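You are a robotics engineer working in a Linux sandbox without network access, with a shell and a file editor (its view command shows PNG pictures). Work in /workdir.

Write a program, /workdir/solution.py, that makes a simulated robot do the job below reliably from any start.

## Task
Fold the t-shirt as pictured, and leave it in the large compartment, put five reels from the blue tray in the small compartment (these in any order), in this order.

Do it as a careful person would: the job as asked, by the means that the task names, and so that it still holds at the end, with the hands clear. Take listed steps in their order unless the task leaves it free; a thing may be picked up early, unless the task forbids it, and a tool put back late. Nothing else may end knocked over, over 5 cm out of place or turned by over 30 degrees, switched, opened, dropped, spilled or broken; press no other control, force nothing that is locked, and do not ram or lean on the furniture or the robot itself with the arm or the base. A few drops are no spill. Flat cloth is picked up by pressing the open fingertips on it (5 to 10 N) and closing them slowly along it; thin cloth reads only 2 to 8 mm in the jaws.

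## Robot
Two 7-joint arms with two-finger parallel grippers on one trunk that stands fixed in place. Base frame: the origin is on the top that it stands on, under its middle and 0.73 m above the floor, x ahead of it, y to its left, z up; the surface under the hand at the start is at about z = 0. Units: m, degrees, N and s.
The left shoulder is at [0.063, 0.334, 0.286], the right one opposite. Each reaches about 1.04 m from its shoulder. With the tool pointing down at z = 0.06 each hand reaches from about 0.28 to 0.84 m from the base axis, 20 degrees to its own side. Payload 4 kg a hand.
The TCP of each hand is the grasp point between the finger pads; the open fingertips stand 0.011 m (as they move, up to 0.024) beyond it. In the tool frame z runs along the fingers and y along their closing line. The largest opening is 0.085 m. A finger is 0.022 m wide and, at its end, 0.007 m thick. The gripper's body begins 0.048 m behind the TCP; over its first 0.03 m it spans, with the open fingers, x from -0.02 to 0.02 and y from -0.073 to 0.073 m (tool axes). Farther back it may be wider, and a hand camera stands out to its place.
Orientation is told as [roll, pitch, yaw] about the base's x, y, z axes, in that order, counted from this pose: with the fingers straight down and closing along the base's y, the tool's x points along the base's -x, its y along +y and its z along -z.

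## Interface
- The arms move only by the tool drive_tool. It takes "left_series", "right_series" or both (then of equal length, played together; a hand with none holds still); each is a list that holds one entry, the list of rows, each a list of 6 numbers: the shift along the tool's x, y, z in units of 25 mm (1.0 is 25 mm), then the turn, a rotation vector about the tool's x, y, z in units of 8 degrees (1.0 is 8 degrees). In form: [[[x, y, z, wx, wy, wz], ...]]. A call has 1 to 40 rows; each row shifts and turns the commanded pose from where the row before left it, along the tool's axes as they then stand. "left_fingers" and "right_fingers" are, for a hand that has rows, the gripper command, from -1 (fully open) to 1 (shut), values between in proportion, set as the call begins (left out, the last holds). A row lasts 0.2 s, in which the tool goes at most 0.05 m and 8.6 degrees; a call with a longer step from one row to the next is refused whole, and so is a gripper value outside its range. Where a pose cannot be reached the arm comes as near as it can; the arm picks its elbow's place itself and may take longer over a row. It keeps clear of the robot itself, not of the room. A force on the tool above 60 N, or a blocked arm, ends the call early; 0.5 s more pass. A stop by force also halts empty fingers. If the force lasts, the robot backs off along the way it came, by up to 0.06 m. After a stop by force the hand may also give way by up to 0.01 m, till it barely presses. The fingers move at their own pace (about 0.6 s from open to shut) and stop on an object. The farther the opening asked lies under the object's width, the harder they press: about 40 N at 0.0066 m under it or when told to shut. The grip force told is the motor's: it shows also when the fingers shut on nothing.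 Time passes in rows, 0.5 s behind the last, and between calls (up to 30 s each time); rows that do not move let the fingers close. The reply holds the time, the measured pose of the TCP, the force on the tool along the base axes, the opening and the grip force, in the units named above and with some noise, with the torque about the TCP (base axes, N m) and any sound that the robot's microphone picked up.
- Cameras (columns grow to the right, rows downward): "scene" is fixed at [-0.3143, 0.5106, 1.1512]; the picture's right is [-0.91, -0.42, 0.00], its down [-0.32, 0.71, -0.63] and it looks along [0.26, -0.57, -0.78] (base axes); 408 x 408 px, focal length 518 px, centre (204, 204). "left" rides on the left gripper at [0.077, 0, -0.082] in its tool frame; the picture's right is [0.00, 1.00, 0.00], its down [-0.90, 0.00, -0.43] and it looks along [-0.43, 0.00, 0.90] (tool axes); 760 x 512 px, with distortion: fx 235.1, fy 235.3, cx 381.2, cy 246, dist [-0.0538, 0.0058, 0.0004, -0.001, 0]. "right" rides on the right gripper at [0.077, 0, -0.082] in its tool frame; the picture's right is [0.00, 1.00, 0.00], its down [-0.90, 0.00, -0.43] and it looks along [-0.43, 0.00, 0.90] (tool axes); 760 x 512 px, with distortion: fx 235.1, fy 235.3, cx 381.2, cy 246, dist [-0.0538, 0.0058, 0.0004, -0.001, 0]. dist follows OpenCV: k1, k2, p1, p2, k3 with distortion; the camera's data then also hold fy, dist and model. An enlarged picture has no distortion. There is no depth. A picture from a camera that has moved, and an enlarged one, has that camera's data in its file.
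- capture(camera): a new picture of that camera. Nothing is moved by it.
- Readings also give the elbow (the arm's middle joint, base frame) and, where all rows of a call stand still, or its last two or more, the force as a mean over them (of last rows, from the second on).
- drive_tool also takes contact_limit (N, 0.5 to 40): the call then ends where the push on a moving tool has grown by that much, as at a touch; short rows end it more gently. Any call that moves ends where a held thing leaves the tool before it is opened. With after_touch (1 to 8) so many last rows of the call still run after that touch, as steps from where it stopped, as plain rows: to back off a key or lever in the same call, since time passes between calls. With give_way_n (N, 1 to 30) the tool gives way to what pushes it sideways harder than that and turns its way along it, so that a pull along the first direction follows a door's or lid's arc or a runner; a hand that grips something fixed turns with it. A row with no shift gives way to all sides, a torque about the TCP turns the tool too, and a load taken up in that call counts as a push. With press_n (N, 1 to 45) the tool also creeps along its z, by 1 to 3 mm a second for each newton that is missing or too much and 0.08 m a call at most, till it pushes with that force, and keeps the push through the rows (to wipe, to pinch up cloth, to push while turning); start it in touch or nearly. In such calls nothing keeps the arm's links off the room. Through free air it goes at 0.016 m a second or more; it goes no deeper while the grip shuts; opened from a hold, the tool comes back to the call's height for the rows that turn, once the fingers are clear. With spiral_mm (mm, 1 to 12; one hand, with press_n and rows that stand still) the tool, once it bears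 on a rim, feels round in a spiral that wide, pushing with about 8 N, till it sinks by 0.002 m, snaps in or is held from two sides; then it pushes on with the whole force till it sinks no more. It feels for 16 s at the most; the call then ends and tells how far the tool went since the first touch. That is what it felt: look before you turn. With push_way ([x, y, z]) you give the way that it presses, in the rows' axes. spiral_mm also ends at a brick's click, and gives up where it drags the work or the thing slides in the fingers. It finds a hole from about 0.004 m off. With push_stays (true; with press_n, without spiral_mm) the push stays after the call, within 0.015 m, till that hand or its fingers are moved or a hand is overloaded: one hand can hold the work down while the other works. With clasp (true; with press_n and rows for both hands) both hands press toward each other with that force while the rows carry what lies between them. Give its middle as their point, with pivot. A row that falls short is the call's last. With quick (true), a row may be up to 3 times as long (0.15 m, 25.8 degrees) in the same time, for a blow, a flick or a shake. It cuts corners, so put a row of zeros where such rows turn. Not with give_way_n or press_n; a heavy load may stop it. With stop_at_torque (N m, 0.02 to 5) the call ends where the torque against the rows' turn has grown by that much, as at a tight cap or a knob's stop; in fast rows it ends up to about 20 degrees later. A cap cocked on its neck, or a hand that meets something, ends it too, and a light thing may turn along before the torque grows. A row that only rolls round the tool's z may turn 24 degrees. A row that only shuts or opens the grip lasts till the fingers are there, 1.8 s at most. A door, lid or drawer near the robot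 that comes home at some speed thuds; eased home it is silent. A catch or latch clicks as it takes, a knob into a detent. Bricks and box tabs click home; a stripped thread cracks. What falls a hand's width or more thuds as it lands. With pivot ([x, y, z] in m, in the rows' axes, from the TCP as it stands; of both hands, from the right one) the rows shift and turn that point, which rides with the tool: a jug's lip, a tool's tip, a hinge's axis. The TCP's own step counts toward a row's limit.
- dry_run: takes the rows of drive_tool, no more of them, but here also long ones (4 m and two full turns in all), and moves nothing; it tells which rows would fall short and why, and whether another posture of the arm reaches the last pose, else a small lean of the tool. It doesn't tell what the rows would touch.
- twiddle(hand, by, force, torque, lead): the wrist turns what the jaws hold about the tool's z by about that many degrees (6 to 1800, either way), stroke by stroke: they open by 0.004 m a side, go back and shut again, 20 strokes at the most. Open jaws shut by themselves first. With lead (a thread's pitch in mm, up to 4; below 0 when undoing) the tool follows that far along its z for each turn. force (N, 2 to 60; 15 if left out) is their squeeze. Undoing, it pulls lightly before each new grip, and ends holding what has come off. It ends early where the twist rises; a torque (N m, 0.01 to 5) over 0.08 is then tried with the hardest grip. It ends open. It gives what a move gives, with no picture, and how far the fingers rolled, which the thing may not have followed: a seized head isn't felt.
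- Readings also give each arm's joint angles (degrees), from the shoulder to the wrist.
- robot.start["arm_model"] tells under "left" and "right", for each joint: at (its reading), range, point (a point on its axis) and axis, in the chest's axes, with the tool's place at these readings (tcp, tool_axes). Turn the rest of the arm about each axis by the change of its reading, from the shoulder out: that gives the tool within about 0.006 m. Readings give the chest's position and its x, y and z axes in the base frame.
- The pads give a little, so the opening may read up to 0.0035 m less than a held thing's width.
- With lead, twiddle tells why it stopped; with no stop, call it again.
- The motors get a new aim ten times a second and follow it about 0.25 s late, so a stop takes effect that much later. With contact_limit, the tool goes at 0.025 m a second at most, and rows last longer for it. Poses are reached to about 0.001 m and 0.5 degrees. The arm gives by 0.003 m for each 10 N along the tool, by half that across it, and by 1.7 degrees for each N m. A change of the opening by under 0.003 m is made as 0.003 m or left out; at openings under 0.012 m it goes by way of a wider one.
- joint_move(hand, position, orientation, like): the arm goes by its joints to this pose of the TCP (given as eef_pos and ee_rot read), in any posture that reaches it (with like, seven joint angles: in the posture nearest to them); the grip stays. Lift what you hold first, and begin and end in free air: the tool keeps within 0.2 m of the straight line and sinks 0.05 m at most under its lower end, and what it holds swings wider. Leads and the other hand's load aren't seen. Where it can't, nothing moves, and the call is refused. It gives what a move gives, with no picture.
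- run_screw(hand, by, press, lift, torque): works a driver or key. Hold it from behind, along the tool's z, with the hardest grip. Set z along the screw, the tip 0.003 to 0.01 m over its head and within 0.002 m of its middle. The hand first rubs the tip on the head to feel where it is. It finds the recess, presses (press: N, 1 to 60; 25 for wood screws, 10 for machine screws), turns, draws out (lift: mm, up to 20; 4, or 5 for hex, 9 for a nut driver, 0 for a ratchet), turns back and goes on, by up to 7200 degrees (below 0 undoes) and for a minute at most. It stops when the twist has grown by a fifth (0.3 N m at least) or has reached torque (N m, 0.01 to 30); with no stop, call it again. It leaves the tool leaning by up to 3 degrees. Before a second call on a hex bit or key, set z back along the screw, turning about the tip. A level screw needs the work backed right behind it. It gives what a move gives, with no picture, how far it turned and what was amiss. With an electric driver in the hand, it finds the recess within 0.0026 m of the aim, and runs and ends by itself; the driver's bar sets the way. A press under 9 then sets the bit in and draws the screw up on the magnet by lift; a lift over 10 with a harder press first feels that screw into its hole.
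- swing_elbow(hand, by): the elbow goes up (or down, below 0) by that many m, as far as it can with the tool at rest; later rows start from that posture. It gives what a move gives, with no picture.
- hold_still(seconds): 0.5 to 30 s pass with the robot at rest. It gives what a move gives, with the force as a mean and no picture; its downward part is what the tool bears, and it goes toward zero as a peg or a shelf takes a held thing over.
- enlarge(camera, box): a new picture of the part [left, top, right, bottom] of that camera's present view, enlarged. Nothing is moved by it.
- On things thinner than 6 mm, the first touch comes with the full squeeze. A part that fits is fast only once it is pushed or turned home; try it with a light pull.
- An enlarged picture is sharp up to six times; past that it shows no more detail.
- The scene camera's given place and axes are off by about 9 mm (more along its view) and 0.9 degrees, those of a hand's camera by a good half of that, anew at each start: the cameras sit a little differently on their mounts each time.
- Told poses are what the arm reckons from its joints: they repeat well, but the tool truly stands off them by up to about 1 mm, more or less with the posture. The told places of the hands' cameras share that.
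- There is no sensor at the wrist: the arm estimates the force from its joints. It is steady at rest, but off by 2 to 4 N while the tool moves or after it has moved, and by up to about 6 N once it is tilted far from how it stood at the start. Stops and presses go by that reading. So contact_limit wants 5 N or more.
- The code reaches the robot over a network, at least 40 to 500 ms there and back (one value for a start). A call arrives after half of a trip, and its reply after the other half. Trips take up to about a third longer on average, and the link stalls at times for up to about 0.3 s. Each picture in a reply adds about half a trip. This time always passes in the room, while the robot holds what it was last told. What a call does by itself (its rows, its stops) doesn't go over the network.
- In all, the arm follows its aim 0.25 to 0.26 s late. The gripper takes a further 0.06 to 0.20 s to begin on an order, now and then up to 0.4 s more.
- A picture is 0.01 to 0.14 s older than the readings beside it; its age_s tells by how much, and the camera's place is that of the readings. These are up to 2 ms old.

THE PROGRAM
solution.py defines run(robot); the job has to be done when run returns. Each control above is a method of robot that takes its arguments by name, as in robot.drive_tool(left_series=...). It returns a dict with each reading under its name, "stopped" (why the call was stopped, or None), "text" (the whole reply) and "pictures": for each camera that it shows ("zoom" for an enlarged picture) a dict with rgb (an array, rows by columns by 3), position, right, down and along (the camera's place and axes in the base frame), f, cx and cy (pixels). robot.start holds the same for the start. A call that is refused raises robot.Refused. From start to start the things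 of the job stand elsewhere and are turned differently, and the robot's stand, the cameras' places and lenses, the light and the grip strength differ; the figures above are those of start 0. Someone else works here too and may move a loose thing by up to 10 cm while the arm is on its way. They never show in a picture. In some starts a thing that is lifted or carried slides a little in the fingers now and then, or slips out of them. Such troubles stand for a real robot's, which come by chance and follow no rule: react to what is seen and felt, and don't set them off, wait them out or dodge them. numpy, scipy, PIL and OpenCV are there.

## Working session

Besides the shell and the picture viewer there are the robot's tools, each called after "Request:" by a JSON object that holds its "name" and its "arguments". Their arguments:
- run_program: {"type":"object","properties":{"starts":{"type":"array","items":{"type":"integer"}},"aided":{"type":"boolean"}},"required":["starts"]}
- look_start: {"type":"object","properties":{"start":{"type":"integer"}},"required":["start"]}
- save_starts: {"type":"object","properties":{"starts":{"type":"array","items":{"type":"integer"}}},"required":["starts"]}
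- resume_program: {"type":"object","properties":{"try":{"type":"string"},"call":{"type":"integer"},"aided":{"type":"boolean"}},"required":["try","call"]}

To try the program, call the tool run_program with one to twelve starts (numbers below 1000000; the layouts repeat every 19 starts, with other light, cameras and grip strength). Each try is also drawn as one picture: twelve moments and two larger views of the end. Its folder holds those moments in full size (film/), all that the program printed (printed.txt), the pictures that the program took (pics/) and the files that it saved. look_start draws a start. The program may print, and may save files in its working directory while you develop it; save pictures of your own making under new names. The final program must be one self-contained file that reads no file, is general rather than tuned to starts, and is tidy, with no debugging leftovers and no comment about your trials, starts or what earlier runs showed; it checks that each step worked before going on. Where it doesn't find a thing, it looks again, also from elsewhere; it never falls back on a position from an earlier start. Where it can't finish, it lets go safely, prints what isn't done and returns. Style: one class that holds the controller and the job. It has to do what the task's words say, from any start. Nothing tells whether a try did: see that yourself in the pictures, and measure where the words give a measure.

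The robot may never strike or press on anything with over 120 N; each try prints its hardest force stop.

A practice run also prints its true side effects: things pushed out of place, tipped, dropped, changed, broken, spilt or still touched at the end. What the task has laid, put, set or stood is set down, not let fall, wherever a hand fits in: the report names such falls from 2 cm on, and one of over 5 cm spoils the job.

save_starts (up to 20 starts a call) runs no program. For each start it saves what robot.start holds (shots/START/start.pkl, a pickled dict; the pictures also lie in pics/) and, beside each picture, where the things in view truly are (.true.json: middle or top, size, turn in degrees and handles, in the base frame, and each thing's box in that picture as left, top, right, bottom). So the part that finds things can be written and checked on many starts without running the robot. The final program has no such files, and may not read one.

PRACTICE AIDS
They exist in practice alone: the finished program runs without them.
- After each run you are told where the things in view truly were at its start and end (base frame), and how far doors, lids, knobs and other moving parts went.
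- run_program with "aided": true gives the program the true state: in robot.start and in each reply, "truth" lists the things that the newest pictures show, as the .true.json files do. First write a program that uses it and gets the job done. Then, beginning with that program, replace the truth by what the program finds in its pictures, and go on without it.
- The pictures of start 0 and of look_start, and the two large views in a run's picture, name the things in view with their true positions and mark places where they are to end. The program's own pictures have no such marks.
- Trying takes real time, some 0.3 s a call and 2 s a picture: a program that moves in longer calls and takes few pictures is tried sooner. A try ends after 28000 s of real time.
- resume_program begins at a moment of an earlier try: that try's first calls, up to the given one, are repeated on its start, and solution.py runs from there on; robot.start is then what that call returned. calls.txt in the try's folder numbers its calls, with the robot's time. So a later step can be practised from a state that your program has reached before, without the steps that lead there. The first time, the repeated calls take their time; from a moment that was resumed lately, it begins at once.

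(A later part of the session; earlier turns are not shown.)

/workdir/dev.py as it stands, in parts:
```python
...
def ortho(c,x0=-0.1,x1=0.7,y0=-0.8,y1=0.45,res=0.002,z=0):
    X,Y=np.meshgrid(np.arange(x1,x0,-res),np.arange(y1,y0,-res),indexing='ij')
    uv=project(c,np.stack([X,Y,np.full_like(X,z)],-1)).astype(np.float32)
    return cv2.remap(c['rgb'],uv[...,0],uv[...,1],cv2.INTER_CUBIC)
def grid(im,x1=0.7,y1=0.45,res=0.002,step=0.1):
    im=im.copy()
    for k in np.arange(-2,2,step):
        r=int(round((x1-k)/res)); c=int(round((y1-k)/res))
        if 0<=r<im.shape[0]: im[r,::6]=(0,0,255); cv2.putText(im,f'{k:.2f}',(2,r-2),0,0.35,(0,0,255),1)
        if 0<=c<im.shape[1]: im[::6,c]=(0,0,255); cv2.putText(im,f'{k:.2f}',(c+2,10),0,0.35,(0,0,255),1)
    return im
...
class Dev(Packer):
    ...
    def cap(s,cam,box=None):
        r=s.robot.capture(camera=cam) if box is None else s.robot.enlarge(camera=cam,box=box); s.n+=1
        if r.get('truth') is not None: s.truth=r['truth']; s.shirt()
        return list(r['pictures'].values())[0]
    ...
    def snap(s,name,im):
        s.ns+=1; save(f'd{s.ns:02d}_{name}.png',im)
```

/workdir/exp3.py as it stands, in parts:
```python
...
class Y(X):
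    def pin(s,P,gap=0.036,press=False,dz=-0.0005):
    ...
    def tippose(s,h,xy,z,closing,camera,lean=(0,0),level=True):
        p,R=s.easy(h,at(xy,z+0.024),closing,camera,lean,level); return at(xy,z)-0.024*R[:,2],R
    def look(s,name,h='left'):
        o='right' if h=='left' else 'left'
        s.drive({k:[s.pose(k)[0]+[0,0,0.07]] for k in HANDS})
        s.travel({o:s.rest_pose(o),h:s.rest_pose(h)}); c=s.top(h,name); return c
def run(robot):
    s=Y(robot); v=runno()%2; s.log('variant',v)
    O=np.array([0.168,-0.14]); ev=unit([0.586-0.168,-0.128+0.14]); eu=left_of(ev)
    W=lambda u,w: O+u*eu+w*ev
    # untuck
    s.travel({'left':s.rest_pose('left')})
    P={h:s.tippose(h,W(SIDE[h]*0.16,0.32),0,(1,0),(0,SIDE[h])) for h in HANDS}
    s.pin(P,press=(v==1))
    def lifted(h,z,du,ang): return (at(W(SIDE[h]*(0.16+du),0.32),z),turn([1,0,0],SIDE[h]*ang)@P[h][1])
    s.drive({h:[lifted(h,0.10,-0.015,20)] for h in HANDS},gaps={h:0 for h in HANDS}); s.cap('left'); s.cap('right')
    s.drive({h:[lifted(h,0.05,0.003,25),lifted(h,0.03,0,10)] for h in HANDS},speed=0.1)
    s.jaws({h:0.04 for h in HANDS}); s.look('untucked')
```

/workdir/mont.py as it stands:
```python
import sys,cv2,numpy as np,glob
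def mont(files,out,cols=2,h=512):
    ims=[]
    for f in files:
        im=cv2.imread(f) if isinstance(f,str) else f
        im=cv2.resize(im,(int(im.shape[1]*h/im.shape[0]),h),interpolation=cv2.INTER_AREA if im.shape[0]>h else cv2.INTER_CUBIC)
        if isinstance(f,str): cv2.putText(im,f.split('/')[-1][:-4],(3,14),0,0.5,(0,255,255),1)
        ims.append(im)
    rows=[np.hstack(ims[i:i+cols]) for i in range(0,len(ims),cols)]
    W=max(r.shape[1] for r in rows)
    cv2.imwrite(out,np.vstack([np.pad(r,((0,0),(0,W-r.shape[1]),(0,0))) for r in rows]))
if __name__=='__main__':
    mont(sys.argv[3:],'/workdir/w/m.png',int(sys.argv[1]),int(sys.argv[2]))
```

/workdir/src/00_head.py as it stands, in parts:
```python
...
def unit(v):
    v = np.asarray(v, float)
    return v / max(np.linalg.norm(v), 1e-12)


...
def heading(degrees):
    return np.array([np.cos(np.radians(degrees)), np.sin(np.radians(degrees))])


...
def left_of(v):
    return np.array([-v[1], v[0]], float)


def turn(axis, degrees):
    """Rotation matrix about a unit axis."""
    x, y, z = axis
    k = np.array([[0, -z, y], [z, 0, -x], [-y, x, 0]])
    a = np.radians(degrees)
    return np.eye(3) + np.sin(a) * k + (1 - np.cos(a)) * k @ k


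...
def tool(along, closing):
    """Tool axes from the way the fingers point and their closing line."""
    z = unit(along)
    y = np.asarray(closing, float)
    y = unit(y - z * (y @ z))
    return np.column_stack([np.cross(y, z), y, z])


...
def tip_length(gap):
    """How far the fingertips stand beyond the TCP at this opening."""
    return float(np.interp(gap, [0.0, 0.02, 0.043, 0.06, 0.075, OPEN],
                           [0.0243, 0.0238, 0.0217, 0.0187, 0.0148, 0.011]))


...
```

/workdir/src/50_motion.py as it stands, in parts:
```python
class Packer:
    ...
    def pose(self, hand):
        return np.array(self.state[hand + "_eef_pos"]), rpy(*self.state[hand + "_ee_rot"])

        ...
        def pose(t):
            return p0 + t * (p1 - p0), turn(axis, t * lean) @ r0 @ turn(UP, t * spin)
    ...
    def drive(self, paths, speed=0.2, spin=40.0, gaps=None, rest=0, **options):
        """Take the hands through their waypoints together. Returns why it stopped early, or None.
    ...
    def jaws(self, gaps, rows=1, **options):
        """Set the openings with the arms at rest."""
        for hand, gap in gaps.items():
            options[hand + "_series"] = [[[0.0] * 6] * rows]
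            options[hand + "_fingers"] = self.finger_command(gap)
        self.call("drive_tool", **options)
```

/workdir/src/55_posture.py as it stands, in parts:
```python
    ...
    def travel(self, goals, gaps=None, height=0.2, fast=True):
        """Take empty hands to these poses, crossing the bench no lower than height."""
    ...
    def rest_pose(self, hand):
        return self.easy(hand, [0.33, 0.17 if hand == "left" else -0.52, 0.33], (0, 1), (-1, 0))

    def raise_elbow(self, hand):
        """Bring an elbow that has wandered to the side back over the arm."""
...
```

View /workdir/w/m.png

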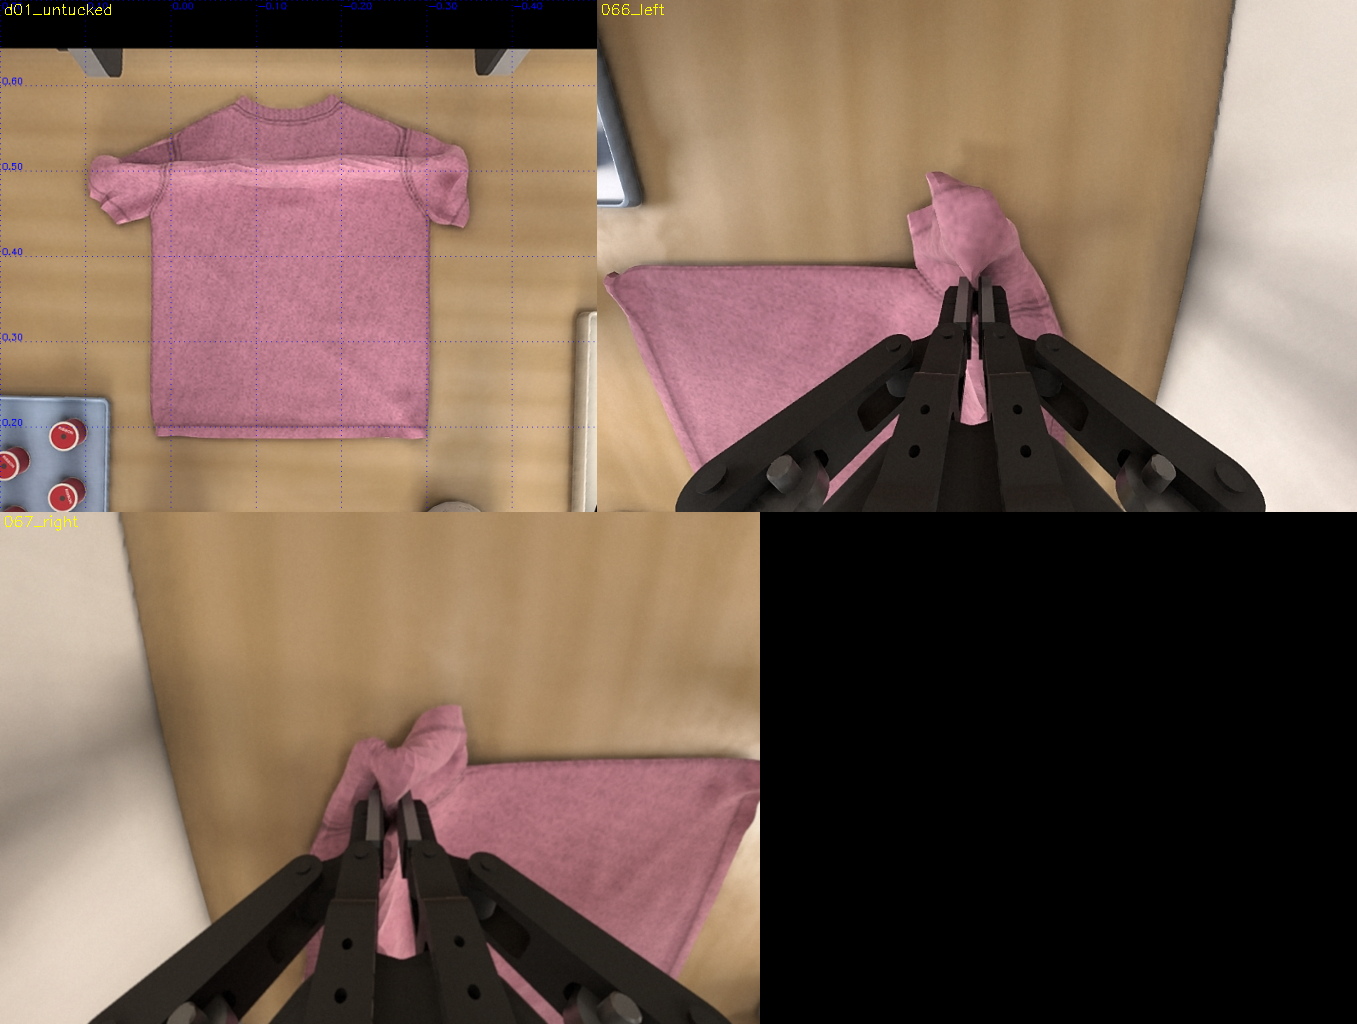

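```bash
cd /workdir; python3 - <<'E'
s=open('exp3.py').read()
s=s[:s.index('def run(robot)')]
open('exp3.py','w').write(s)
E
cat > exp4.py <<'E'
import sys; sys.path.insert(0,'/workdir')
from dev import *
from exp3 import Y
class Z(Y):
    def fold(s,G,inward,gap=0.032,bite=0.022,z1=0.012,drag=0.012):
        """G: hand -> (edge point, distance to the fold line, camera, lean)"""
        c=np.asarray(inward,float)
        P={h:s.tippose(h,e+c*(bite-gap/2),0,c,cam,lean) for h,(e,d,cam,lean) in G.items()}
        s.pin(P,gap)
        path={h:[] for h in G}
        for h,(e,d,cam,lean) in G.items():
            L=e+c*(d-drag); r=d-bite
            for a in np.linspace(0,180,9)[1:]:
                t=np.radians(a); xy=L-c*r*np.cos(t); z=0.004+r*np.sin(t)*0.85+z1*a/180
                path[h].append((at(xy,z)-0.024*P[h][1][:,2],P[h][1]))
        s.drive(path,speed=0.12,gaps={h:0 for h in G})
        for h in G: s.cap(h)
        s.jaws({h:0.05 for h in G})
def run(robot):
    s=Z(robot)
    O=np.array([0.168,-0.14]); ev=unit([0.586-0.168,-0.128+0.14]); eu=left_of(ev)
    W=lambda u,w: O+u*eu+w*ev
    s.travel({'left':s.rest_pose('left')})
    s.fold({'left':(W(-0.158,0.018),0.068,(1,0),(-0.28,0)),'right':(W(-0.203,0.32),0.113,(1,0),(0,0))},eu)
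    s.look('right')
    s.travel({'left':s.rest_pose('left')})
    O=O-0.012*eu
    s.fold({'right':(W(0.158,0.018),0.068,(1,0),(0,0)),'left':(W(0.22,0.32),0.13,(1,0),(0,0))},-eu)
    s.look('left')
E
cp exp4.py solution.py
```

```text
(no output)
```

Request:
{"name": "resume_program", "arguments": {"try": "008_start0", "call": 43, "aided": true}}

```text
start 0: the program ran to its end; ended at 153 s after 26 calls; force stops 0; side effects: none; picture: runs/010_start0/film.png
truly, at the start (base frame, m): pink t-shirt middle [0.192, -0.151, 0.032], its own corners (two of the hem, then the upper outer ends) [[0.113, -0.155, 0.001], [0.185, -0.146, 0.001], [0.241, -0.249, 0.001], [0.137, -0.074, 0.001]], the middle of its top edge [0.276, -0.173, 0.005], 21% lying open; reel middle [0.089, 0.185, 0.015], turned 173.0 degrees; small compartment top [0.011, -0.583, 0.004], turned -92.0 degrees; reel middle [0.053, 0.12, 0.015], turned 148.0 degrees; reel middle [0.159, 0.183, 0.015], turned -137.0 degrees; reel middle [0.192, 0.116, 0.015], turned -112.0 degrees; reel middle [0.122, 0.118, 0.015], turned -162.0 degrees; folding leaflet middle [0.509, -0.284, 0.133], turned -86.0 degrees; kit tray middle [0.148, -0.587, 0.011], turned -92.0 degrees
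truly, at the end (base frame, m): large compartment top [0.187, -0.588, 0.004], turned -92.0 degrees; pink t-shirt middle [0.384, -0.143, 0.008], its own corners (two of the hem, then the upper outer ends) [[0.158, -0.181, 0.024], [0.168, -0.098, 0.014], [0.471, -0.143, 0.028], [0.493, -0.201, 0.01]], the middle of its top edge [0.582, -0.142, 0.002], 54% lying open; reel middle [0.089, 0.185, 0.015], turned 173.0 degrees; small compartment top [0.011, -0.583, 0.004], turned -92.0 degrees; reel middle [0.053, 0.12, 0.015], turned 148.0 degrees; reel middle [0.159, 0.183, 0.015], turned -137.0 degrees; reel middle [0.192, 0.116, 0.015], turned -112.0 degrees; reel middle [0.122, 0.118, 0.015], turned -162.0 degrees; kit tray middle [0.148, -0.587, 0.011], turned -92.0 degrees
```

```bash
cd /workdir; R=$(ls -d runs/* | tail -1); cat $R/log.txt; python3 mont.py 3 440 $R/d0*.png $(ls $R/pics/*_left.png $R/pics/*_right.png | sort | tail -6)
```

```text
#1 [104.5 +3.0 re5] l [0.33,0.17,0.33] [0,0,0] F[0.1,-1.2,0.8] g0.0853 0 q[45,0,15,101,0,77,149] 
#2 [109.7 +5.2 re12] l [0.196,-0.292,0.05] [0,-16,-178] F[1.2,-0.7,0.0] g0.0321 0 q[85,65,40,54,-51,80,-49] 
#2 [109.7 +5.2 re12] r [0.494,-0.329,0.05] [0,0,-179] F[-1.2,1.8,0.6] g0.0323 0 q[-25,45,-39,106,40,43,-35] 
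#3 [110.9 +1.2 re9] l [0.197,-0.291,0.027] [0,-16,-178] F[-1.2,1.4,6.6] g0.0323 0 q[85,67,39,55,-52,78,-48] 
#3 [110.9 +1.2 re9] r [0.494,-0.326,0.026] [0,0,-178] F[-2.1,1.3,12.7] g0.0332 2 q[-23,47,-36,107,42,39,-37] 
#4 [112.9 +2.0 re20] l [0.198,-0.291,0.028] [0,-16,-178] F[-0.1,1.4,9.9] g0.0024 40 q[85,67,39,55,-52,78,-48] 
#4 [112.9 +2.0 re20] r [0.495,-0.325,0.027] [0,0,-178] F[-2.9,2.0,17.1] g0.0024 40 q[-23,47,-36,107,43,39,-37] 
#5 [115.9 +3.0 re36] l [0.194,-0.195,0.033] [0,-16,-178] F[-1.9,-1.2,0.9] g0.0024 40 q[88,57,41,80,-52,69,-35] 
#5 [115.9 +3.0 re36] r [0.487,-0.145,0.032] [0,0,-179] F[-2.4,0.4,2.9] g0.002 39 q[0,49,-36,100,40,44,-56] 
#6   shirt {corners: [[0.162,0.007,0.002],[0.166,-0.239,0.002],[0.581,-0.214,0.005],[0.508,0.065,0.015]],top_z: 0.027,own_corners: [[0.166,-0.2,0.022],[0.162,0.007,0.002],[0.472,0.067,0.005],[0.499,-0.17,0.009]],lies_open: 0.74,neck: [0.584,-0.133,0.002]}
#7   shirt {corners: [[0.161,0.007,0.002],[0.166,-0.239,0.002],[0.581,-0.214,0.005],[0.508,0.065,0.015]],top_z: 0.027,own_corners: [[0.166,-0.2,0.022],[0.161,0.007,0.002],[0.472,0.067,0.005],[0.499,-0.17,0.009]],lies_open: 0.74,neck: [0.584,-0.133,0.002]}
#8 [117.3 +1.4 re11] l [0.194,-0.195,0.033] [0,-16,-178] F[-1.8,-1.0,0.6] g0.0504 0 q[88,57,41,80,-51,69,-35] 
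#8 [117.3 +1.4 re11] r [0.487,-0.145,0.031] [0,-1,-179] F[-1.4,2.3,-0.2] g0.0504 0 q[0,49,-36,100,40,44,-56] 
#9 [119.1 +1.8 re9] l [0.194,-0.195,0.103] [0,-16,-178] F[0.0,-0.3,1.6] g0.0504 0 q[89,51,42,78,-47,75,-39] 
#9 [119.1 +1.8 re9] r [0.487,-0.145,0.101] [0,-1,-179] F[-2.4,-0.6,-1.2] g0.0504 0 q[-2,42,-41,97,33,53,-51] 
#10 [123.9 +4.8 re5] l [0.33,0.17,0.329] [0,0,0] F[-0.5,-1.7,1.7] g0.0504 0 q[-39,21,-93,99,21,82,122] 
#10 [123.9 +4.8 re5] r [0.329,-0.52,0.329] [0,0,0] F[-1.4,2.1,1.3] g0.0504 0 q[-43,3,-8,99,0,77,-145] 
#11 [127.0 +3.1 re4] l [0.379,-0.141,0.401] [0,5,0] F[1.9,-2.1,0.2] g0.0853 0 q[45,48,-46,21,32,117,114] 
#12   shirt {corners: [[0.166,0.009,0.002],[0.166,-0.254,0.009],[0.58,-0.226,0.004],[0.515,0.055,0.015]],top_z: 0.032,own_corners: [[0.165,-0.201,0.025],[0.166,0.009,0.002],[0.475,0.063,0.01],[0.499,-0.189,0.012]],lies_open: 0.75,neck: [0.584,-0.146,0.002]}
#13   shirt {corners: [[0.166,0.009,0.002],[0.166,-0.254,0.009],[0.58,-0.226,0.004],[0.515,0.055,0.015]],top_z: 0.032,own_corners: [[0.165,-0.201,0.025],[0.166,0.009,0.002],[0.475,0.063,0.01],[0.499,-0.189,0.012]],lies_open: 0.75,neck: [0.584,-0.146,0.002]}
#14 [129.9 +2.9 re3] l [0.33,0.171,0.329] [0,0,0] F[0.2,-0.3,0.9] g0.0853 0 q[-26,4,-59,100,3,77,146] 
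#15 [134.6 +4.7 re7] l [0.482,0.071,0.049] [0,0,-179] F[0.4,-2.2,0.4] g0.0323 0 q[51,46,32,96,-31,47,-6] 
#15 [134.6 +4.7 re7] r [0.183,0.001,0.052] [0,0,-178] F[-1.6,0.1,1.4] g0.0316 0 q[40,39,-41,122,47,35,-113] 
#16 [135.8 +1.2 re7] l [0.482,0.07,0.026] [0,0,-179] F[0.6,-0.4,8.6] g0.0328 0 q[50,48,30,97,-33,43,-5] 
#16 [135.8 +1.2 re7] r [0.182,0.0,0.025] [0,0,-178] F[-1.7,-0.1,9.7] g0.0321 1 q[43,41,-36,123,51,31,-117] 
#17 [137.8 +2.0 re19] l [0.484,0.069,0.027] [0,0,-179] F[1.1,-4.1,13.1] g0.0032 40 q[50,48,30,96,-33,43,-5] 
#17 [137.8 +2.0 re19] r [0.182,-0.0,0.026] [0,0,-178] F[-0.1,-2.2,17.4] g0.0024 40 q[43,41,-36,123,50,31,-117] 
#18 [141.2 +3.4 re35] l [0.488,-0.146,0.033] [0,0,-178] F[-0.6,-1.0,6.3] g0.0032 40 q[61,63,33,58,-32,66,-32] 
#18 [141.2 +3.4 re35] r [0.184,-0.096,0.034] [-1,0,-179] F[0.4,0.7,1.7] g0.0024 40 q[36,34,-32,139,59,20,-121] 
#19   shirt {corners: [[0.161,-0.052,0.01],[0.156,-0.238,0.012],[0.578,-0.22,0.004],[0.575,-0.056,0.01]],top_z: 0.038,own_corners: [[0.158,-0.181,0.023],[0.173,-0.096,0.019],[0.48,-0.146,0.012],[0.494,-0.186,0.019]],lies_open: 0.54,neck: [0.582,-0.14,0.002]}
#20   shirt {corners: [[0.161,-0.052,0.01],[0.156,-0.238,0.012],[0.578,-0.22,0.004],[0.575,-0.056,0.01]],top_z: 0.038,own_corners: [[0.158,-0.181,0.023],[0.173,-0.096,0.02],[0.48,-0.146,0.012],[0.494,-0.186,0.019]],lies_open: 0.54,neck: [0.582,-0.14,0.002]}
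#21 [143.6 +2.4 re22] l [0.488,-0.147,0.034] [0,0,-178] F[0.3,-2.0,1.3] g0.05 0 q[61,63,33,58,-31,66,-32] 
#21 [143.6 +2.4 re22] r [0.184,-0.095,0.034] [0,0,-179] F[-0.2,-0.1,-0.1] g0.05 0 q[37,34,-32,139,59,20,-121] 
#22 [144.7 +1.1 re6] l [0.488,-0.145,0.101] [0,0,-178] F[-0.3,0.6,0.0] g0.05 0 q[61,58,33,55,-29,73,-34] 
#22 [144.7 +1.1 re6] r [0.183,-0.095,0.104] [-1,0,-179] F[-2.3,2.0,1.3] g0.05 0 q[19,25,-53,134,36,34,-100] 
#23 [148.7 +4.0 re6] l [0.329,0.169,0.331] [0,0,0] F[1.0,-0.1,0.1] g0.05 0 q[-33,36,-107,100,35,91,103] 
#23 [148.7 +4.0 re6] r [0.331,-0.519,0.331] [0,0,0] F[-1.8,0.0,0.0] g0.05 0 q[-61,4,-28,98,2,78,-147] 
#24 [153.2 +4.5 re4] l [0.382,-0.141,0.398] [0,5,0] F[0.9,0.2,0.9] g0.0853 0 q[47,47,-35,20,23,117,117] 
#25   shirt {corners: [[0.163,-0.046,0.002],[0.156,-0.238,0.012],[0.578,-0.222,0.004],[0.576,-0.058,0.01]],top_z: 0.035,own_corners: [[0.158,-0.181,0.024],[0.168,-0.098,0.014],[0.471,-0.143,0.028],[0.493,-0.201,0.01]],lies_open: 0.54,neck: [0.582,-0.142,0.002]}
#26   shirt {corners: [[0.163,-0.046,0.002],[0.156,-0.238,0.012],[0.578,-0.222,0.004],[0.576,-0.058,0.01]],top_z: 0.035,own_corners: [[0.158,-0.181,0.024],[0.168,-0.098,0.014],[0.471,-0.143,0.028],[0.493,-0.201,0.01]],lies_open: 0.54,neck: [0.582,-0.142,0.002]}
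```

View /workdir/w/m.png

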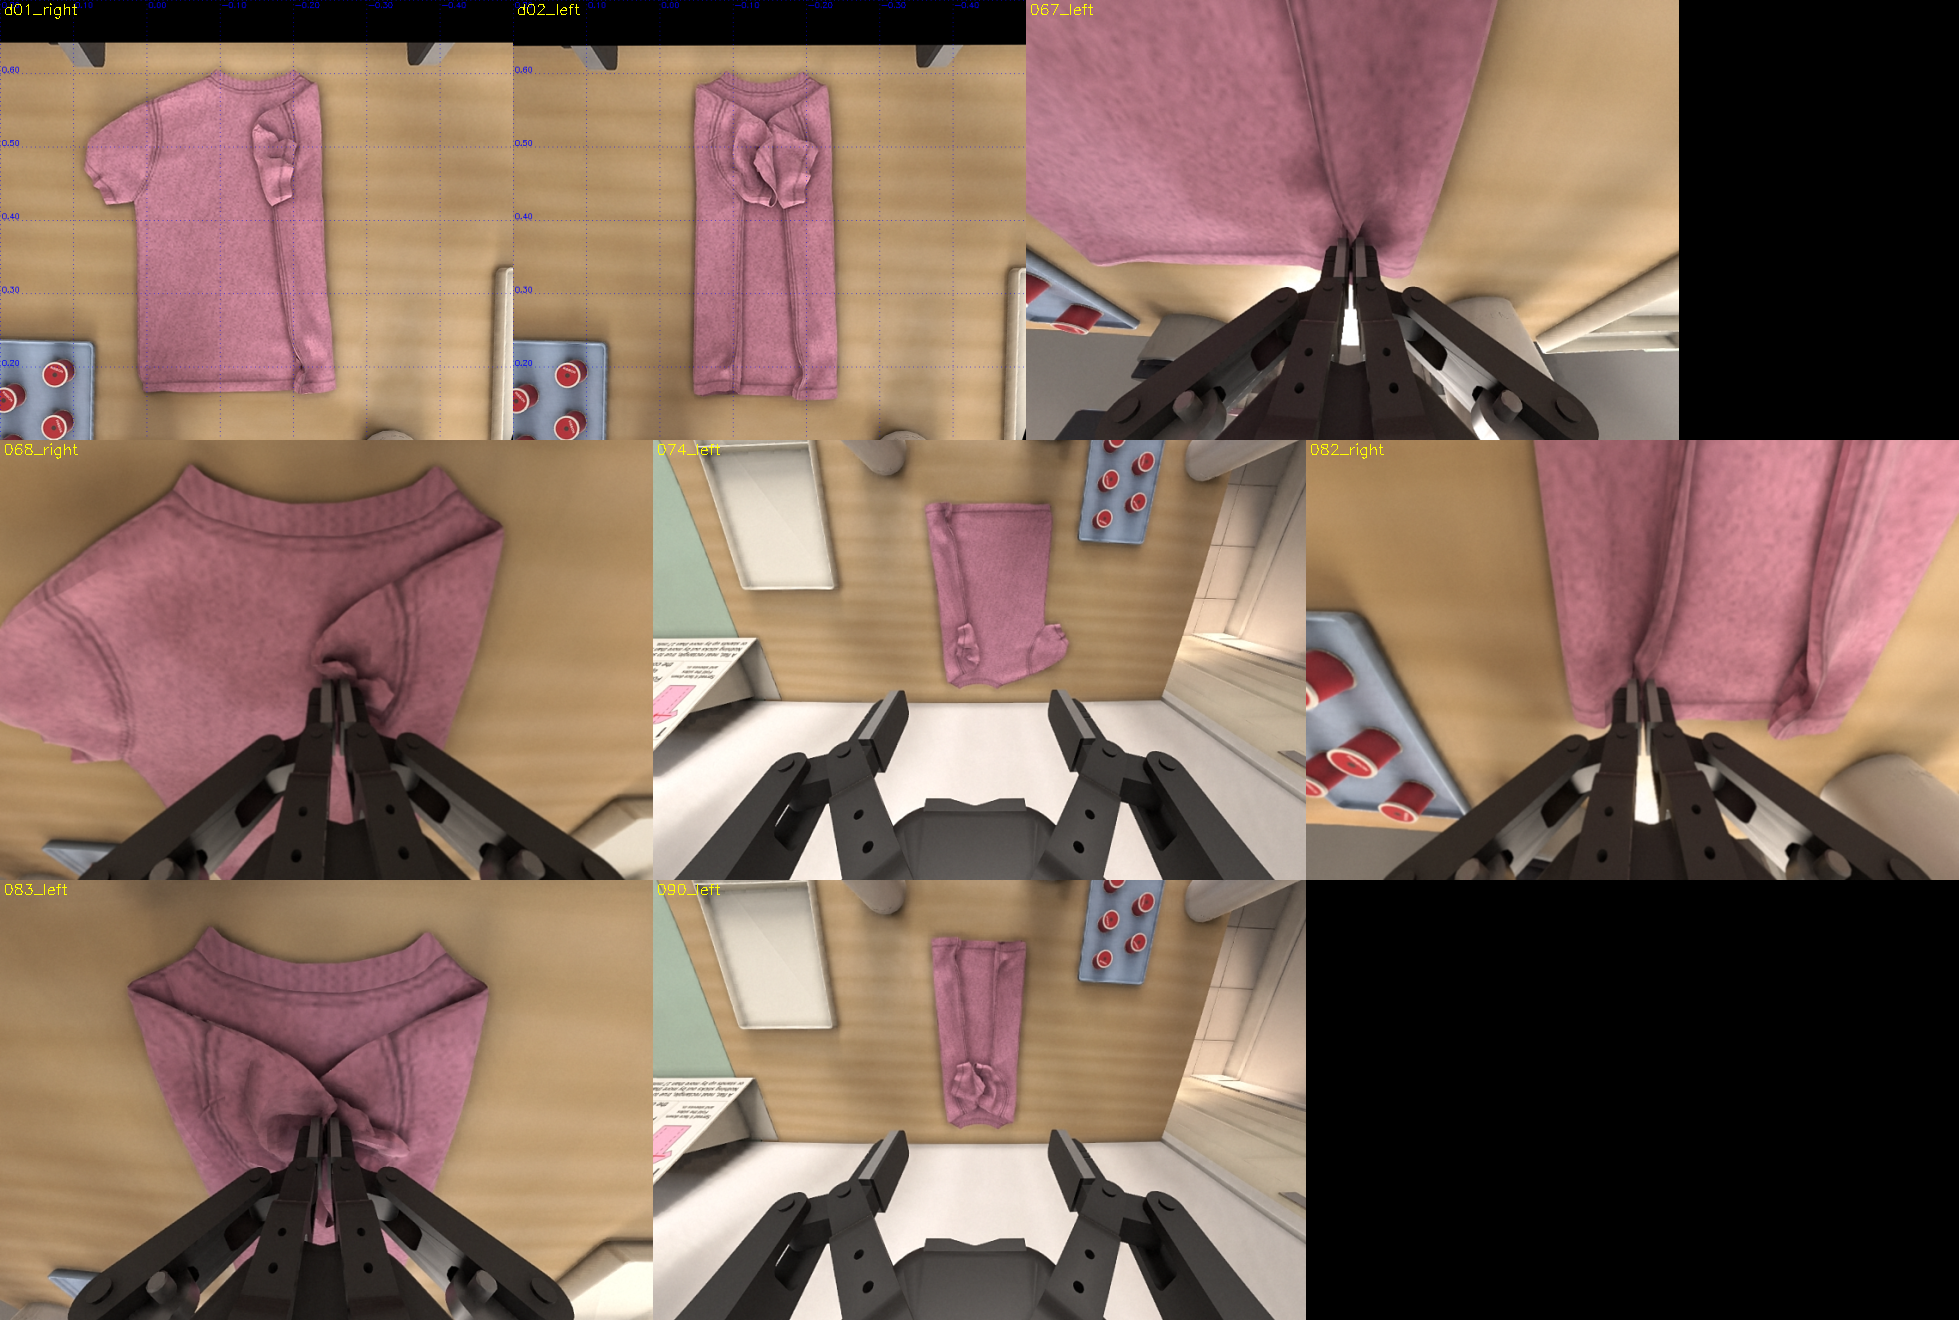

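```bash
cd /workdir; tail -3 runs/010_start0/calls.txt; python3 - <<'E'
s=open('exp4.py').read()
s=s[:s.index('def run(robot)')]
open('exp4.py','w').write(s)
E
cat > exp5.py <<'E'
import sys; sys.path.insert(0,'/workdir')
from dev import *
from exp4 import Z
def run(robot):
    s=Z(robot)
    s.travel({'left':s.rest_pose('left')}); s.raise_elbow('left')
    gap=0.034; bite=0.024
    E={'left':np.array([0.162,-0.073]),'right':np.array([0.157,-0.211])}
    c=np.array([1.0,0.0])
    P={'left':s.tippose('left',E['left']+c*(bite-gap/2),0,c,(0,1),(0,-0.33)),'right':s.tippose('right',E['right']+c*(bite-gap/2),0,c,(0,-1),(0,-0.25))}
    s.pin(P,gap,dz=0.001)
    path={h:[] for h in P}
    for h in P:
        L=np.array([0.37,-0.14+SIDE[h]*0.068]); r=0.37-0.16-bite+0.01
        for a in np.linspace(0,180,11)[1:]:
            t=np.radians(a); xy=L-c*r*np.cos(t); z=0.004+r*np.sin(t)*0.8+0.018*a/180
            R=turn([0,1,0],-max(0,a-90)/90*0)@P[h][1]
            path[h].append((at(xy,z)-0.024*R[:,2],R))
    s.drive(path,speed=0.18,gaps={h:0 for h in P})
    for h in P: s.cap(h)
    s.drive({h:[s.pose(h)[0]+[0.012,0,0.004]] for h in P},gaps={h:0.03 for h in P},speed=0.03)
    s.look('half')
    s.travel({'left':(np.array([0.42,0.12,0.1]),tool([0,-1,-0.55],[1,0,0])@turn(UP,180) if tool([0,-1,-0.55],[1,0,0])[2,0]<0 else tool([0,-1,-0.55],[1,0,0]))})
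    s.snap('side',s.cap('left',[230,60,530,300])['rgb'])
E
cp exp5.py solution.py
```

```text
67 153.2 s drive_tool
68 153.2 s capture
69 153.4 s enlarge
```

Request:
{"name": "resume_program", "arguments": {"try": "010_start0", "call": 69, "aided": true}}

```text
start 0: the program ran to its end; ended at 186 s after 15 calls; force stops 0; side effects: none; picture: runs/011_start0/film.png
truly, at the start (base frame, m): pink t-shirt middle [0.192, -0.151, 0.032], its own corners (two of the hem, then the upper outer ends) [[0.113, -0.155, 0.001], [0.185, -0.146, 0.001], [0.241, -0.249, 0.001], [0.137, -0.074, 0.001]], the middle of its top edge [0.276, -0.173, 0.005], 21% lying open; reel middle [0.089, 0.185, 0.015], turned 173.0 degrees; small compartment top [0.011, -0.583, 0.004], turned -92.0 degrees; reel middle [0.053, 0.12, 0.015], turned 148.0 degrees; reel middle [0.159, 0.183, 0.015], turned -137.0 degrees; reel middle [0.192, 0.116, 0.015], turned -112.0 degrees; reel middle [0.122, 0.118, 0.015], turned -162.0 degrees; folding leaflet middle [0.509, -0.284, 0.133], turned -86.0 degrees; kit tray middle [0.148, -0.587, 0.011], turned -92.0 degrees
truly, at the end (base frame, m): large compartment top [0.187, -0.588, 0.004], turned -92.0 degrees; pink t-shirt middle [0.472, -0.144, 0.014], its own corners (two of the hem, then the upper outer ends) [[0.594, -0.173, 0.009], [0.591, -0.096, 0.003], [0.459, -0.144, 0.026], [0.478, -0.203, 0.009]], the middle of its top edge [0.567, -0.146, 0.002], 27% lying open; reel middle [0.089, 0.185, 0.015], turned 173.0 degrees; small compartment top [0.011, -0.583, 0.004], turned -92.0 degrees; reel middle [0.053, 0.12, 0.015], turned 148.0 degrees; reel middle [0.159, 0.183, 0.015], turned -137.0 degrees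; reel middle [0.192, 0.116, 0.015], turned -112.0 degrees; reel middle [0.122, 0.118, 0.015], turned -162.0 degrees; blue tray middle [0.123, 0.151, 0.005], turned -92.0 degrees; kit tray middle [0.148, -0.587, 0.011], turned -92.0 degrees
```

```bash
cd /workdir; R=$(ls -d runs/* | tail -1); cat $R/log.txt; python3 mont.py 2 440 $R/d0*.png $(ls $R/pics/*_left.png $R/pics/*_right.png | sort | tail -3 | head -2)
```

```text
#1 [156.5 +3.1 re4] l [0.33,0.17,0.331] [0,0,0] F[-0.5,0.2,1.7] g0.0853 0 q[-7,2,-39,100,2,78,147] 
#2 [163.7 +7.2 re12] l [0.168,-0.065,0.052] [0,-19,-90] F[0.2,-2.8,-0.6] g0.0344 0 q[96,35,37,132,-93,27,-69] 
#2 [163.7 +7.2 re12] r [0.164,-0.202,0.05] [0,23,90] F[-0.5,-0.3,-0.2] g0.034 0 q[65,31,-2,139,18,32,-175] 
#3 [165.0 +1.3 re8] l [0.17,-0.065,0.028] [0,-20,-90] F[0.6,-0.1,8.8] g0.0349 1 q[96,40,37,133,-103,30,-59] 
#3 [165.0 +1.3 re8] r [0.164,-0.202,0.028] [0,23,90] F[-2.0,0.2,12.8] g0.0344 2 q[70,36,3,140,16,26,-172] 
#4 [166.8 +1.8 re16] l [0.171,-0.066,0.029] [0,-20,-90] F[3.9,-1.2,14.7] g0.0032 40 q[96,40,37,133,-103,30,-59] 
#4 [166.8 +1.8 re16] r [0.165,-0.201,0.029] [0,23,90] F[2.1,1.3,21.8] g0.0032 40 q[71,35,5,139,13,26,-170] 
#5 [171.0 +4.2 re32] l [0.562,-0.064,0.037] [0,-19,-90] F[1.1,-2.9,2.1] g0.0028 40 q[50,59,41,76,-63,60,-80] 
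#5 [171.0 +4.2 re32] r [0.566,-0.198,0.036] [0,23,90] F[-1.2,-0.3,3.4] g0.0028 39 q[36,54,19,80,6,56,-118] 
#6   shirt {corners: [[0.382,-0.05,0.028],[0.392,-0.236,0.024],[0.573,-0.223,0.006],[0.57,-0.043,0.021]],top_z: 0.045,own_corners: [[0.566,-0.188,0.033],[0.564,-0.093,0.034],[0.462,-0.144,0.027],[0.48,-0.203,0.009]],lies_open: 0.25,neck: [0.57,-0.146,0.002]}
#7   shirt {corners: [[0.382,-0.05,0.028],[0.392,-0.236,0.024],[0.573,-0.223,0.006],[0.57,-0.043,0.021]],top_z: 0.045,own_corners: [[0.566,-0.188,0.033],[0.564,-0.093,0.035],[0.462,-0.144,0.027],[0.48,-0.203,0.009]],lies_open: 0.25,neck: [0.57,-0.146,0.002]}
#8 [172.5 +1.5 re9] l [0.574,-0.064,0.041] [0,-19,-90] F[1.1,-1.4,0.3] g0.03 0 q[49,60,41,73,-63,62,-82] 
#8 [172.5 +1.5 re9] r [0.577,-0.198,0.039] [0,23,90] F[-4.8,0.1,2.7] g0.03 0 q[35,54,18,77,6,58,-117] 
#9 [173.5 +1.0 re6] l [0.574,-0.064,0.111] [0,-19,-90] F[3.2,-0.9,1.0] g0.03 0 q[50,55,45,71,-59,68,-87] 
#9 [173.5 +1.0 re6] r [0.577,-0.198,0.109] [0,23,90] F[-1.3,2.3,-0.7] g0.03 0 q[36,48,19,75,7,66,-115] 
#10 [178.5 +5.0 re12] l [0.33,0.17,0.33] [0,0,0] F[0.3,-1.5,1.0] g0.03 0 q[-40,21,-94,100,21,82,123] 
#10 [178.5 +5.0 re12] r [0.33,-0.52,0.33] [0,0,0] F[-0.9,-0.8,0.4] g0.03 0 q[12,3,51,100,-2,78,-141] 
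#11 [182.5 +4.0 re4] l [0.382,-0.141,0.399] [0,5,0] F[-0.3,-0.5,-0.1] g0.0853 0 q[47,48,-38,19,26,118,116] 
#12   shirt {corners: [[0.378,-0.05,0.024],[0.385,-0.236,0.022],[0.602,-0.218,0.015],[0.59,-0.051,0.004]],top_z: 0.043,own_corners: [[0.594,-0.173,0.009],[0.591,-0.096,0.003],[0.459,-0.144,0.026],[0.478,-0.203,0.009]],lies_open: 0.27,neck: [0.567,-0.146,0.002]}
#13   shirt {corners: [[0.378,-0.05,0.024],[0.385,-0.236,0.022],[0.602,-0.218,0.015],[0.59,-0.051,0.004]],top_z: 0.043,own_corners: [[0.594,-0.173,0.009],[0.591,-0.096,0.003],[0.459,-0.144,0.026],[0.478,-0.203,0.009]],lies_open: 0.27,neck: [0.567,-0.146,0.002]}
#14 [186.0 +3.5 re5] l [0.422,0.119,0.099] [0,62,90] F[2.6,-1.0,1.2] g0.0853 0 q[-46,69,-55,120,-25,22,126] 
#15   shirt {corners: [[0.378,-0.05,0.024],[0.385,-0.236,0.022],[0.602,-0.218,0.015],[0.59,-0.051,0.004]],top_z: 0.043,own_corners: [[0.594,-0.173,0.009],[0.591,-0.096,0.003],[0.459,-0.144,0.026],[0.478,-0.203,0.009]],lies_open: 0.27,neck: [0.567,-0.146,0.002]}
```

View /workdir/w/m.png

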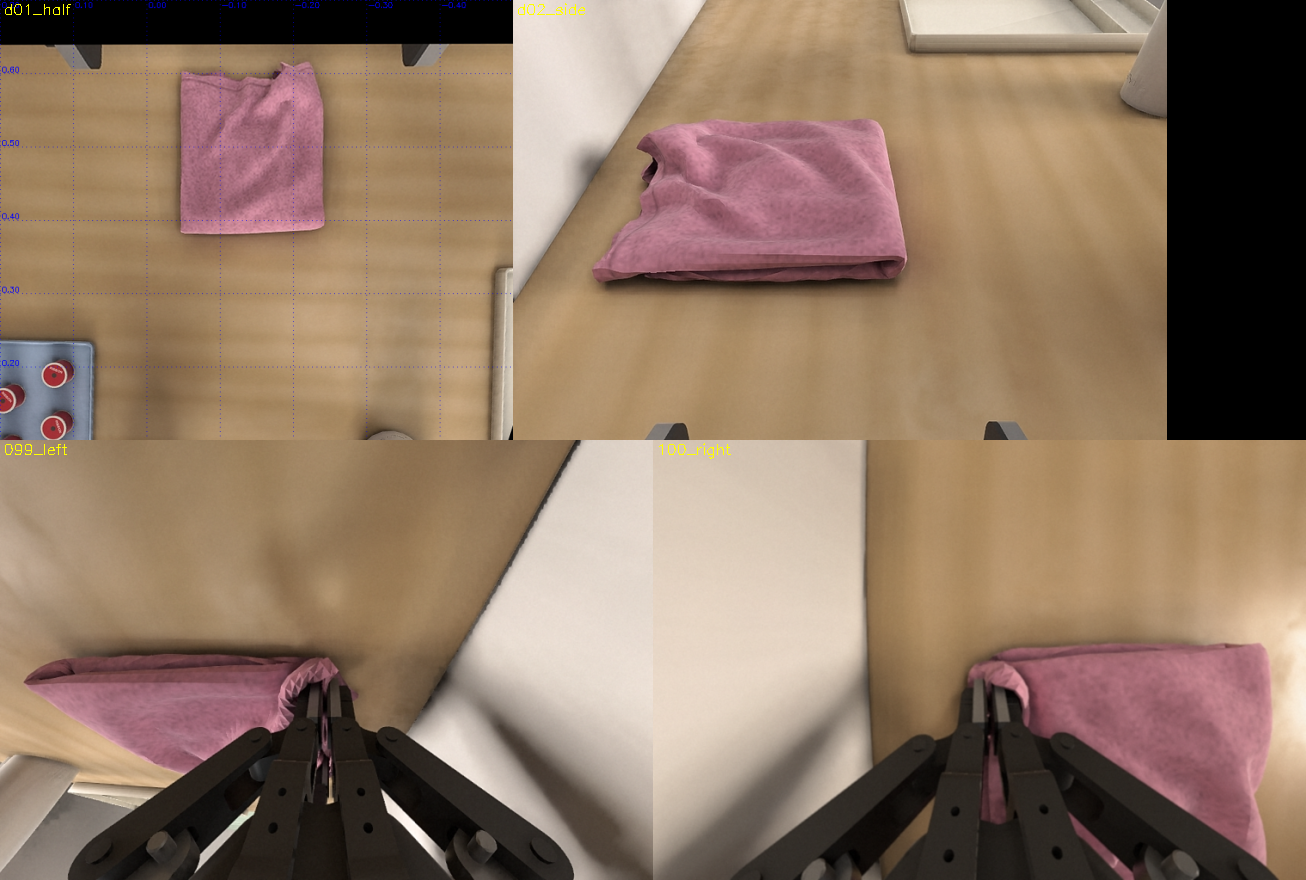

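```bash
cd /workdir; tail -1 runs/011_start0/calls.txt
cat > exp6.py <<'E'
import sys; sys.path.insert(0,'/workdir')
from dev import *
from exp4 import Z
def run(robot):
    s=Z(robot)
    s.travel({'left':s.rest_pose('left')}); s.raise_elbow('left'); s.raise_elbow('right')
    h='right'; gap=0.06; t=25
    def RR(t,yaw=0):
        c=at(heading(yaw),0); R=tool(c*np.sin(np.radians(t))-UP*np.cos(np.radians(t)),c)
        return R if R[1,0]<0 else R@turn(UP,180)
    R=RR(t,2); cl=R[:,1]*np.sign(R[0,1])
    low=np.array([0.381-0.006,-0.143,0.004])   # inner corner of lower tip
    p=low+cl*gap/2-R[:,2]*tip_length(gap)
    s.travel({h:(p+[-0.005,0,0.05],R)},gaps={h:gap},height=0.15)
    s.drive({h:[p]},speed=0.08); s.cap(h)
    s.drive({h:[p+[0.004,0,-0.006]]},speed=0.03,gaps={h:0},rest=3); s.cap(h)
    g=s.pose(h)[0]
    s.drive({h:[(g+[0.03,0,0.08],RR(15)),(g+[0.10,0,0.17],RR(0)),(g+[0.12,0,0.27],RR(0))]},gaps={h:0})
    s.travel({'left':(np.array([0.25,0.0,0.16]),(lambda R:R if R[2,0]>0 else R@turn(UP,180))(tool([0.8,-0.6,-0.3],[0.6,0.8,0])))},height=0.16); s.snap('hang',s.cap('left')['rgb'])
    C=np.array([0.187,-0.588]); yaw=-2; f=heading(yaw)
    def T(a,z,t): 
        R=RR(t,yaw); return at(C+f*a,z)-0.024*R[:,2],R
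    s.drive({h:[(np.array([0.38,-0.45,0.28]),RR(0)),T(0,0.26,0),T(-0.125,0.25,0),T(-0.125,0.19,0)]},speed=0.2,rest=2); s.cap(h)
    s.drive({h:[T(-0.06,0.15,-10),T(0.03,0.08,-25),T(0.085,0.022,-35)]},speed=0.15); s.cap(h)
    s.jaws({h:0.04})
    q,R=s.pose(h); s.drive({h:[q-R[:,2]*0.04+[0.01,0,0.01],q+[0.03,0,0.12]]})
    s.travel({h:(np.array([0.3,-0.588,0.3]),rpy(0,0,0))},gaps={h:OPEN})
    c=s.cap(h); c=s.cap(h,[230,60,530,300]); s.snap('tray',grid(ortho(c,0.0,0.4,-0.78,-0.4,0.0007,0.015),0.4,-0.4,0.0007))
E
cp exp6.py solution.py
```

```text
84 186.1 s enlarge
```

Request:
{"name": "resume_program", "arguments": {"try": "011_start0", "call": 84, "aided": true}}

```text
start 0: the program ran to its end; ended at 226 s after 20 calls; force stops 0; side effects: none; picture: runs/012_start0/film.png
truly, at the start (base frame, m): pink t-shirt middle [0.192, -0.151, 0.032], its own corners (two of the hem, then the upper outer ends) [[0.113, -0.155, 0.001], [0.185, -0.146, 0.001], [0.241, -0.249, 0.001], [0.137, -0.074, 0.001]], the middle of its top edge [0.276, -0.173, 0.005], 21% lying open; reel middle [0.089, 0.185, 0.015], turned 173.0 degrees; small compartment top [0.011, -0.583, 0.004], turned -92.0 degrees; reel middle [0.053, 0.12, 0.015], turned 148.0 degrees; reel middle [0.159, 0.183, 0.015], turned -137.0 degrees; reel middle [0.192, 0.116, 0.015], turned -112.0 degrees; reel middle [0.122, 0.118, 0.015], turned -162.0 degrees; folding leaflet middle [0.509, -0.284, 0.133], turned -86.0 degrees; kit tray middle [0.148, -0.587, 0.011], turned -92.0 degrees
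truly, at the end (base frame, m): large compartment top [0.187, -0.588, 0.004], turned -92.0 degrees; pink t-shirt middle [0.19, -0.586, 0.026], its own corners (two of the hem, then the upper outer ends) [[0.127, -0.625, 0.005], [0.124, -0.531, 0.017], [0.229, -0.603, 0.011], [0.056, -0.586, 0.007]], the middle of its top edge [0.107, -0.587, 0.006], 25% lying open; reel middle [0.089, 0.185, 0.015], turned 173.0 degrees; small compartment top [0.011, -0.583, 0.004], turned -92.0 degrees; reel middle [0.053, 0.12, 0.015], turned 148.0 degrees; reel middle [0.159, 0.183, 0.015], turned -137.0 degrees; reel middle [0.192, 0.116, 0.015], turned -112.0 degrees; reel middle [0.122, 0.118, 0.015], turned -162.0 degrees; blue tray middle [0.123, 0.151, 0.005], turned -92.0 degrees; kit tray middle [0.148, -0.587, 0.011], turned -92.0 degrees
```

```bash
cd /workdir; R=$(ls -d runs/* | tail -1); cat $R/log.txt; python3 mont.py 3 400 $R/d0*.png $(ls $R/pics/*_right.png | sort | tail -5)
```

```text
#1 [188.6 +2.5 re2] l [0.33,0.169,0.33] [0,0,0] F[0.7,-0.5,0.9] g0.0853 0 q[-38,9,-79,99,10,78,137] 
#2 [192.3 +3.7 re3] l [0.33,0.169,0.33] [0,0,0] F[0.9,-0.5,1.9] g0.0853 0 q[10,1,-21,100,0,77,148] 
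#3 [195.8 +3.5 re4] r [0.33,-0.52,0.33] [0,0,0] F[-1.2,-0.1,0.2] g0.03 0 q[-41,3,-7,98,0,78,-145] 
#4 [199.9 +4.1 re4] r [0.39,-0.142,0.083] [-25,0,92] F[-1.8,2.2,2.0] g0.0601 0 q[72,29,39,138,48,-4,-176] 
#5 [202.0 +2.1 re7] r [0.394,-0.143,0.034] [-25,0,92] F[-3.6,0.0,4.1] g0.0601 0 q[71,41,40,140,33,-16,-164] 
#6   shirt {corners: [[0.378,-0.049,0.024],[0.385,-0.236,0.022],[0.601,-0.218,0.015],[0.59,-0.051,0.004]],top_z: 0.043,own_corners: [[0.593,-0.173,0.009],[0.591,-0.096,0.003],[0.458,-0.144,0.026],[0.478,-0.203,0.009]],lies_open: 0.27,neck: [0.567,-0.145,0.002]}
#7 [204.3 +2.3 re16] r [0.399,-0.142,0.028] [-25,0,92] F[-2.2,1.4,4.7] g0.0048 40 q[69,42,38,139,29,-17,-160] 
#8   shirt {corners: [[0.371,-0.061,0.024],[0.379,-0.227,0.022],[0.587,-0.21,0.004],[0.585,-0.052,0.01]],top_z: 0.048,own_corners: [[0.593,-0.176,0.006],[0.585,-0.095,0.004],[0.453,-0.145,0.019],[0.476,-0.203,0.009]],lies_open: 0.25,neck: [0.564,-0.145,0.002]}
#9 [207.2 +2.9 re21] r [0.518,-0.142,0.296] [0,0,90] F[-1.0,1.5,1.0] g0.0043 40 q[16,26,-8,73,4,79,-115] 
#10 [212.7 +5.5 re31] l [0.285,0.072,0.236] [41,-3,-124] F[0.9,-2.1,2.5] g0.0853 0 q[-24,26,-112,144,85,53,155] 
#11   shirt {corners: [[0.446,-0.166,0.075],[0.545,-0.246,0.148],[0.596,-0.148,0.12],[0.469,-0.074,0.287]],top_z: 0.305,own_corners: [[0.554,-0.202,0.063],[0.536,-0.111,0.084],[0.543,-0.148,0.228],[0.462,-0.176,0.059]],lies_open: 0.13,neck: [0.562,-0.133,0.106]}
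#12 [217.8 +5.1 re37] r [0.06,-0.581,0.214] [0,0,88] F[-1.2,-0.9,2.0] g0.0043 40 q[-48,-2,41,127,1,54,-3] 
#13   shirt {corners: [[-0.025,-0.638,0.01],[0.114,-0.671,0.065],[0.092,-0.511,0.01],[0.016,-0.51,0.203]],top_z: 0.222,own_corners: [[0.086,-0.62,0.006],[0.068,-0.545,0.006],[0.082,-0.589,0.144],[-0.005,-0.619,0.005]],lies_open: 0.14,neck: [0.073,-0.587,0.017]}
#14 [220.6 +2.8 re22] r [0.286,-0.591,0.04] [35,0,88] F[-0.6,0.2,0.1] g0.0043 40 q[-18,50,23,99,2,61,-55] 
#15   shirt {corners: [[0.055,-0.597,0.007],[0.177,-0.702,0.005],[0.297,-0.562,0.039],[0.265,-0.507,0.049]],top_z: 0.068,own_corners: [[0.127,-0.625,0.005],[0.126,-0.531,0.018],[0.23,-0.603,0.01],[0.059,-0.586,0.008]],lies_open: 0.24,neck: [0.108,-0.587,0.007]}
#16 [221.9 +1.3 re10] r [0.286,-0.591,0.041] [35,0,88] F[-1.2,-0.7,0.2] g0.0405 0 q[-18,50,23,99,2,61,-55] 
#17 [223.3 +1.4 re8] r [0.316,-0.59,0.161] [35,0,88] F[-0.7,-1.4,-0.6] g0.0405 0 q[-16,40,25,91,4,79,-53] 
#18 [225.3 +2.0 re2] r [0.301,-0.588,0.3] [0,0,0] F[-2.4,1.2,0.3] g0.0853 0 q[0,9,54,101,-7,73,-122] 
#19   shirt {corners: [[0.052,-0.597,0.007],[0.177,-0.702,0.005],[0.303,-0.567,0.035],[0.275,-0.506,0.041]],top_z: 0.067,own_corners: [[0.127,-0.625,0.005],[0.124,-0.531,0.017],[0.229,-0.603,0.011],[0.056,-0.586,0.007]],lies_open: 0.25,neck: [0.107,-0.587,0.006]}
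#20   shirt {corners: [[0.052,-0.597,0.007],[0.177,-0.702,0.005],[0.303,-0.567,0.035],[0.275,-0.506,0.041]],top_z: 0.067,own_corners: [[0.127,-0.625,0.005],[0.124,-0.531,0.017],[0.229,-0.603,0.011],[0.056,-0.586,0.007]],lies_open: 0.25,neck: [0.107,-0.587,0.006]}
```

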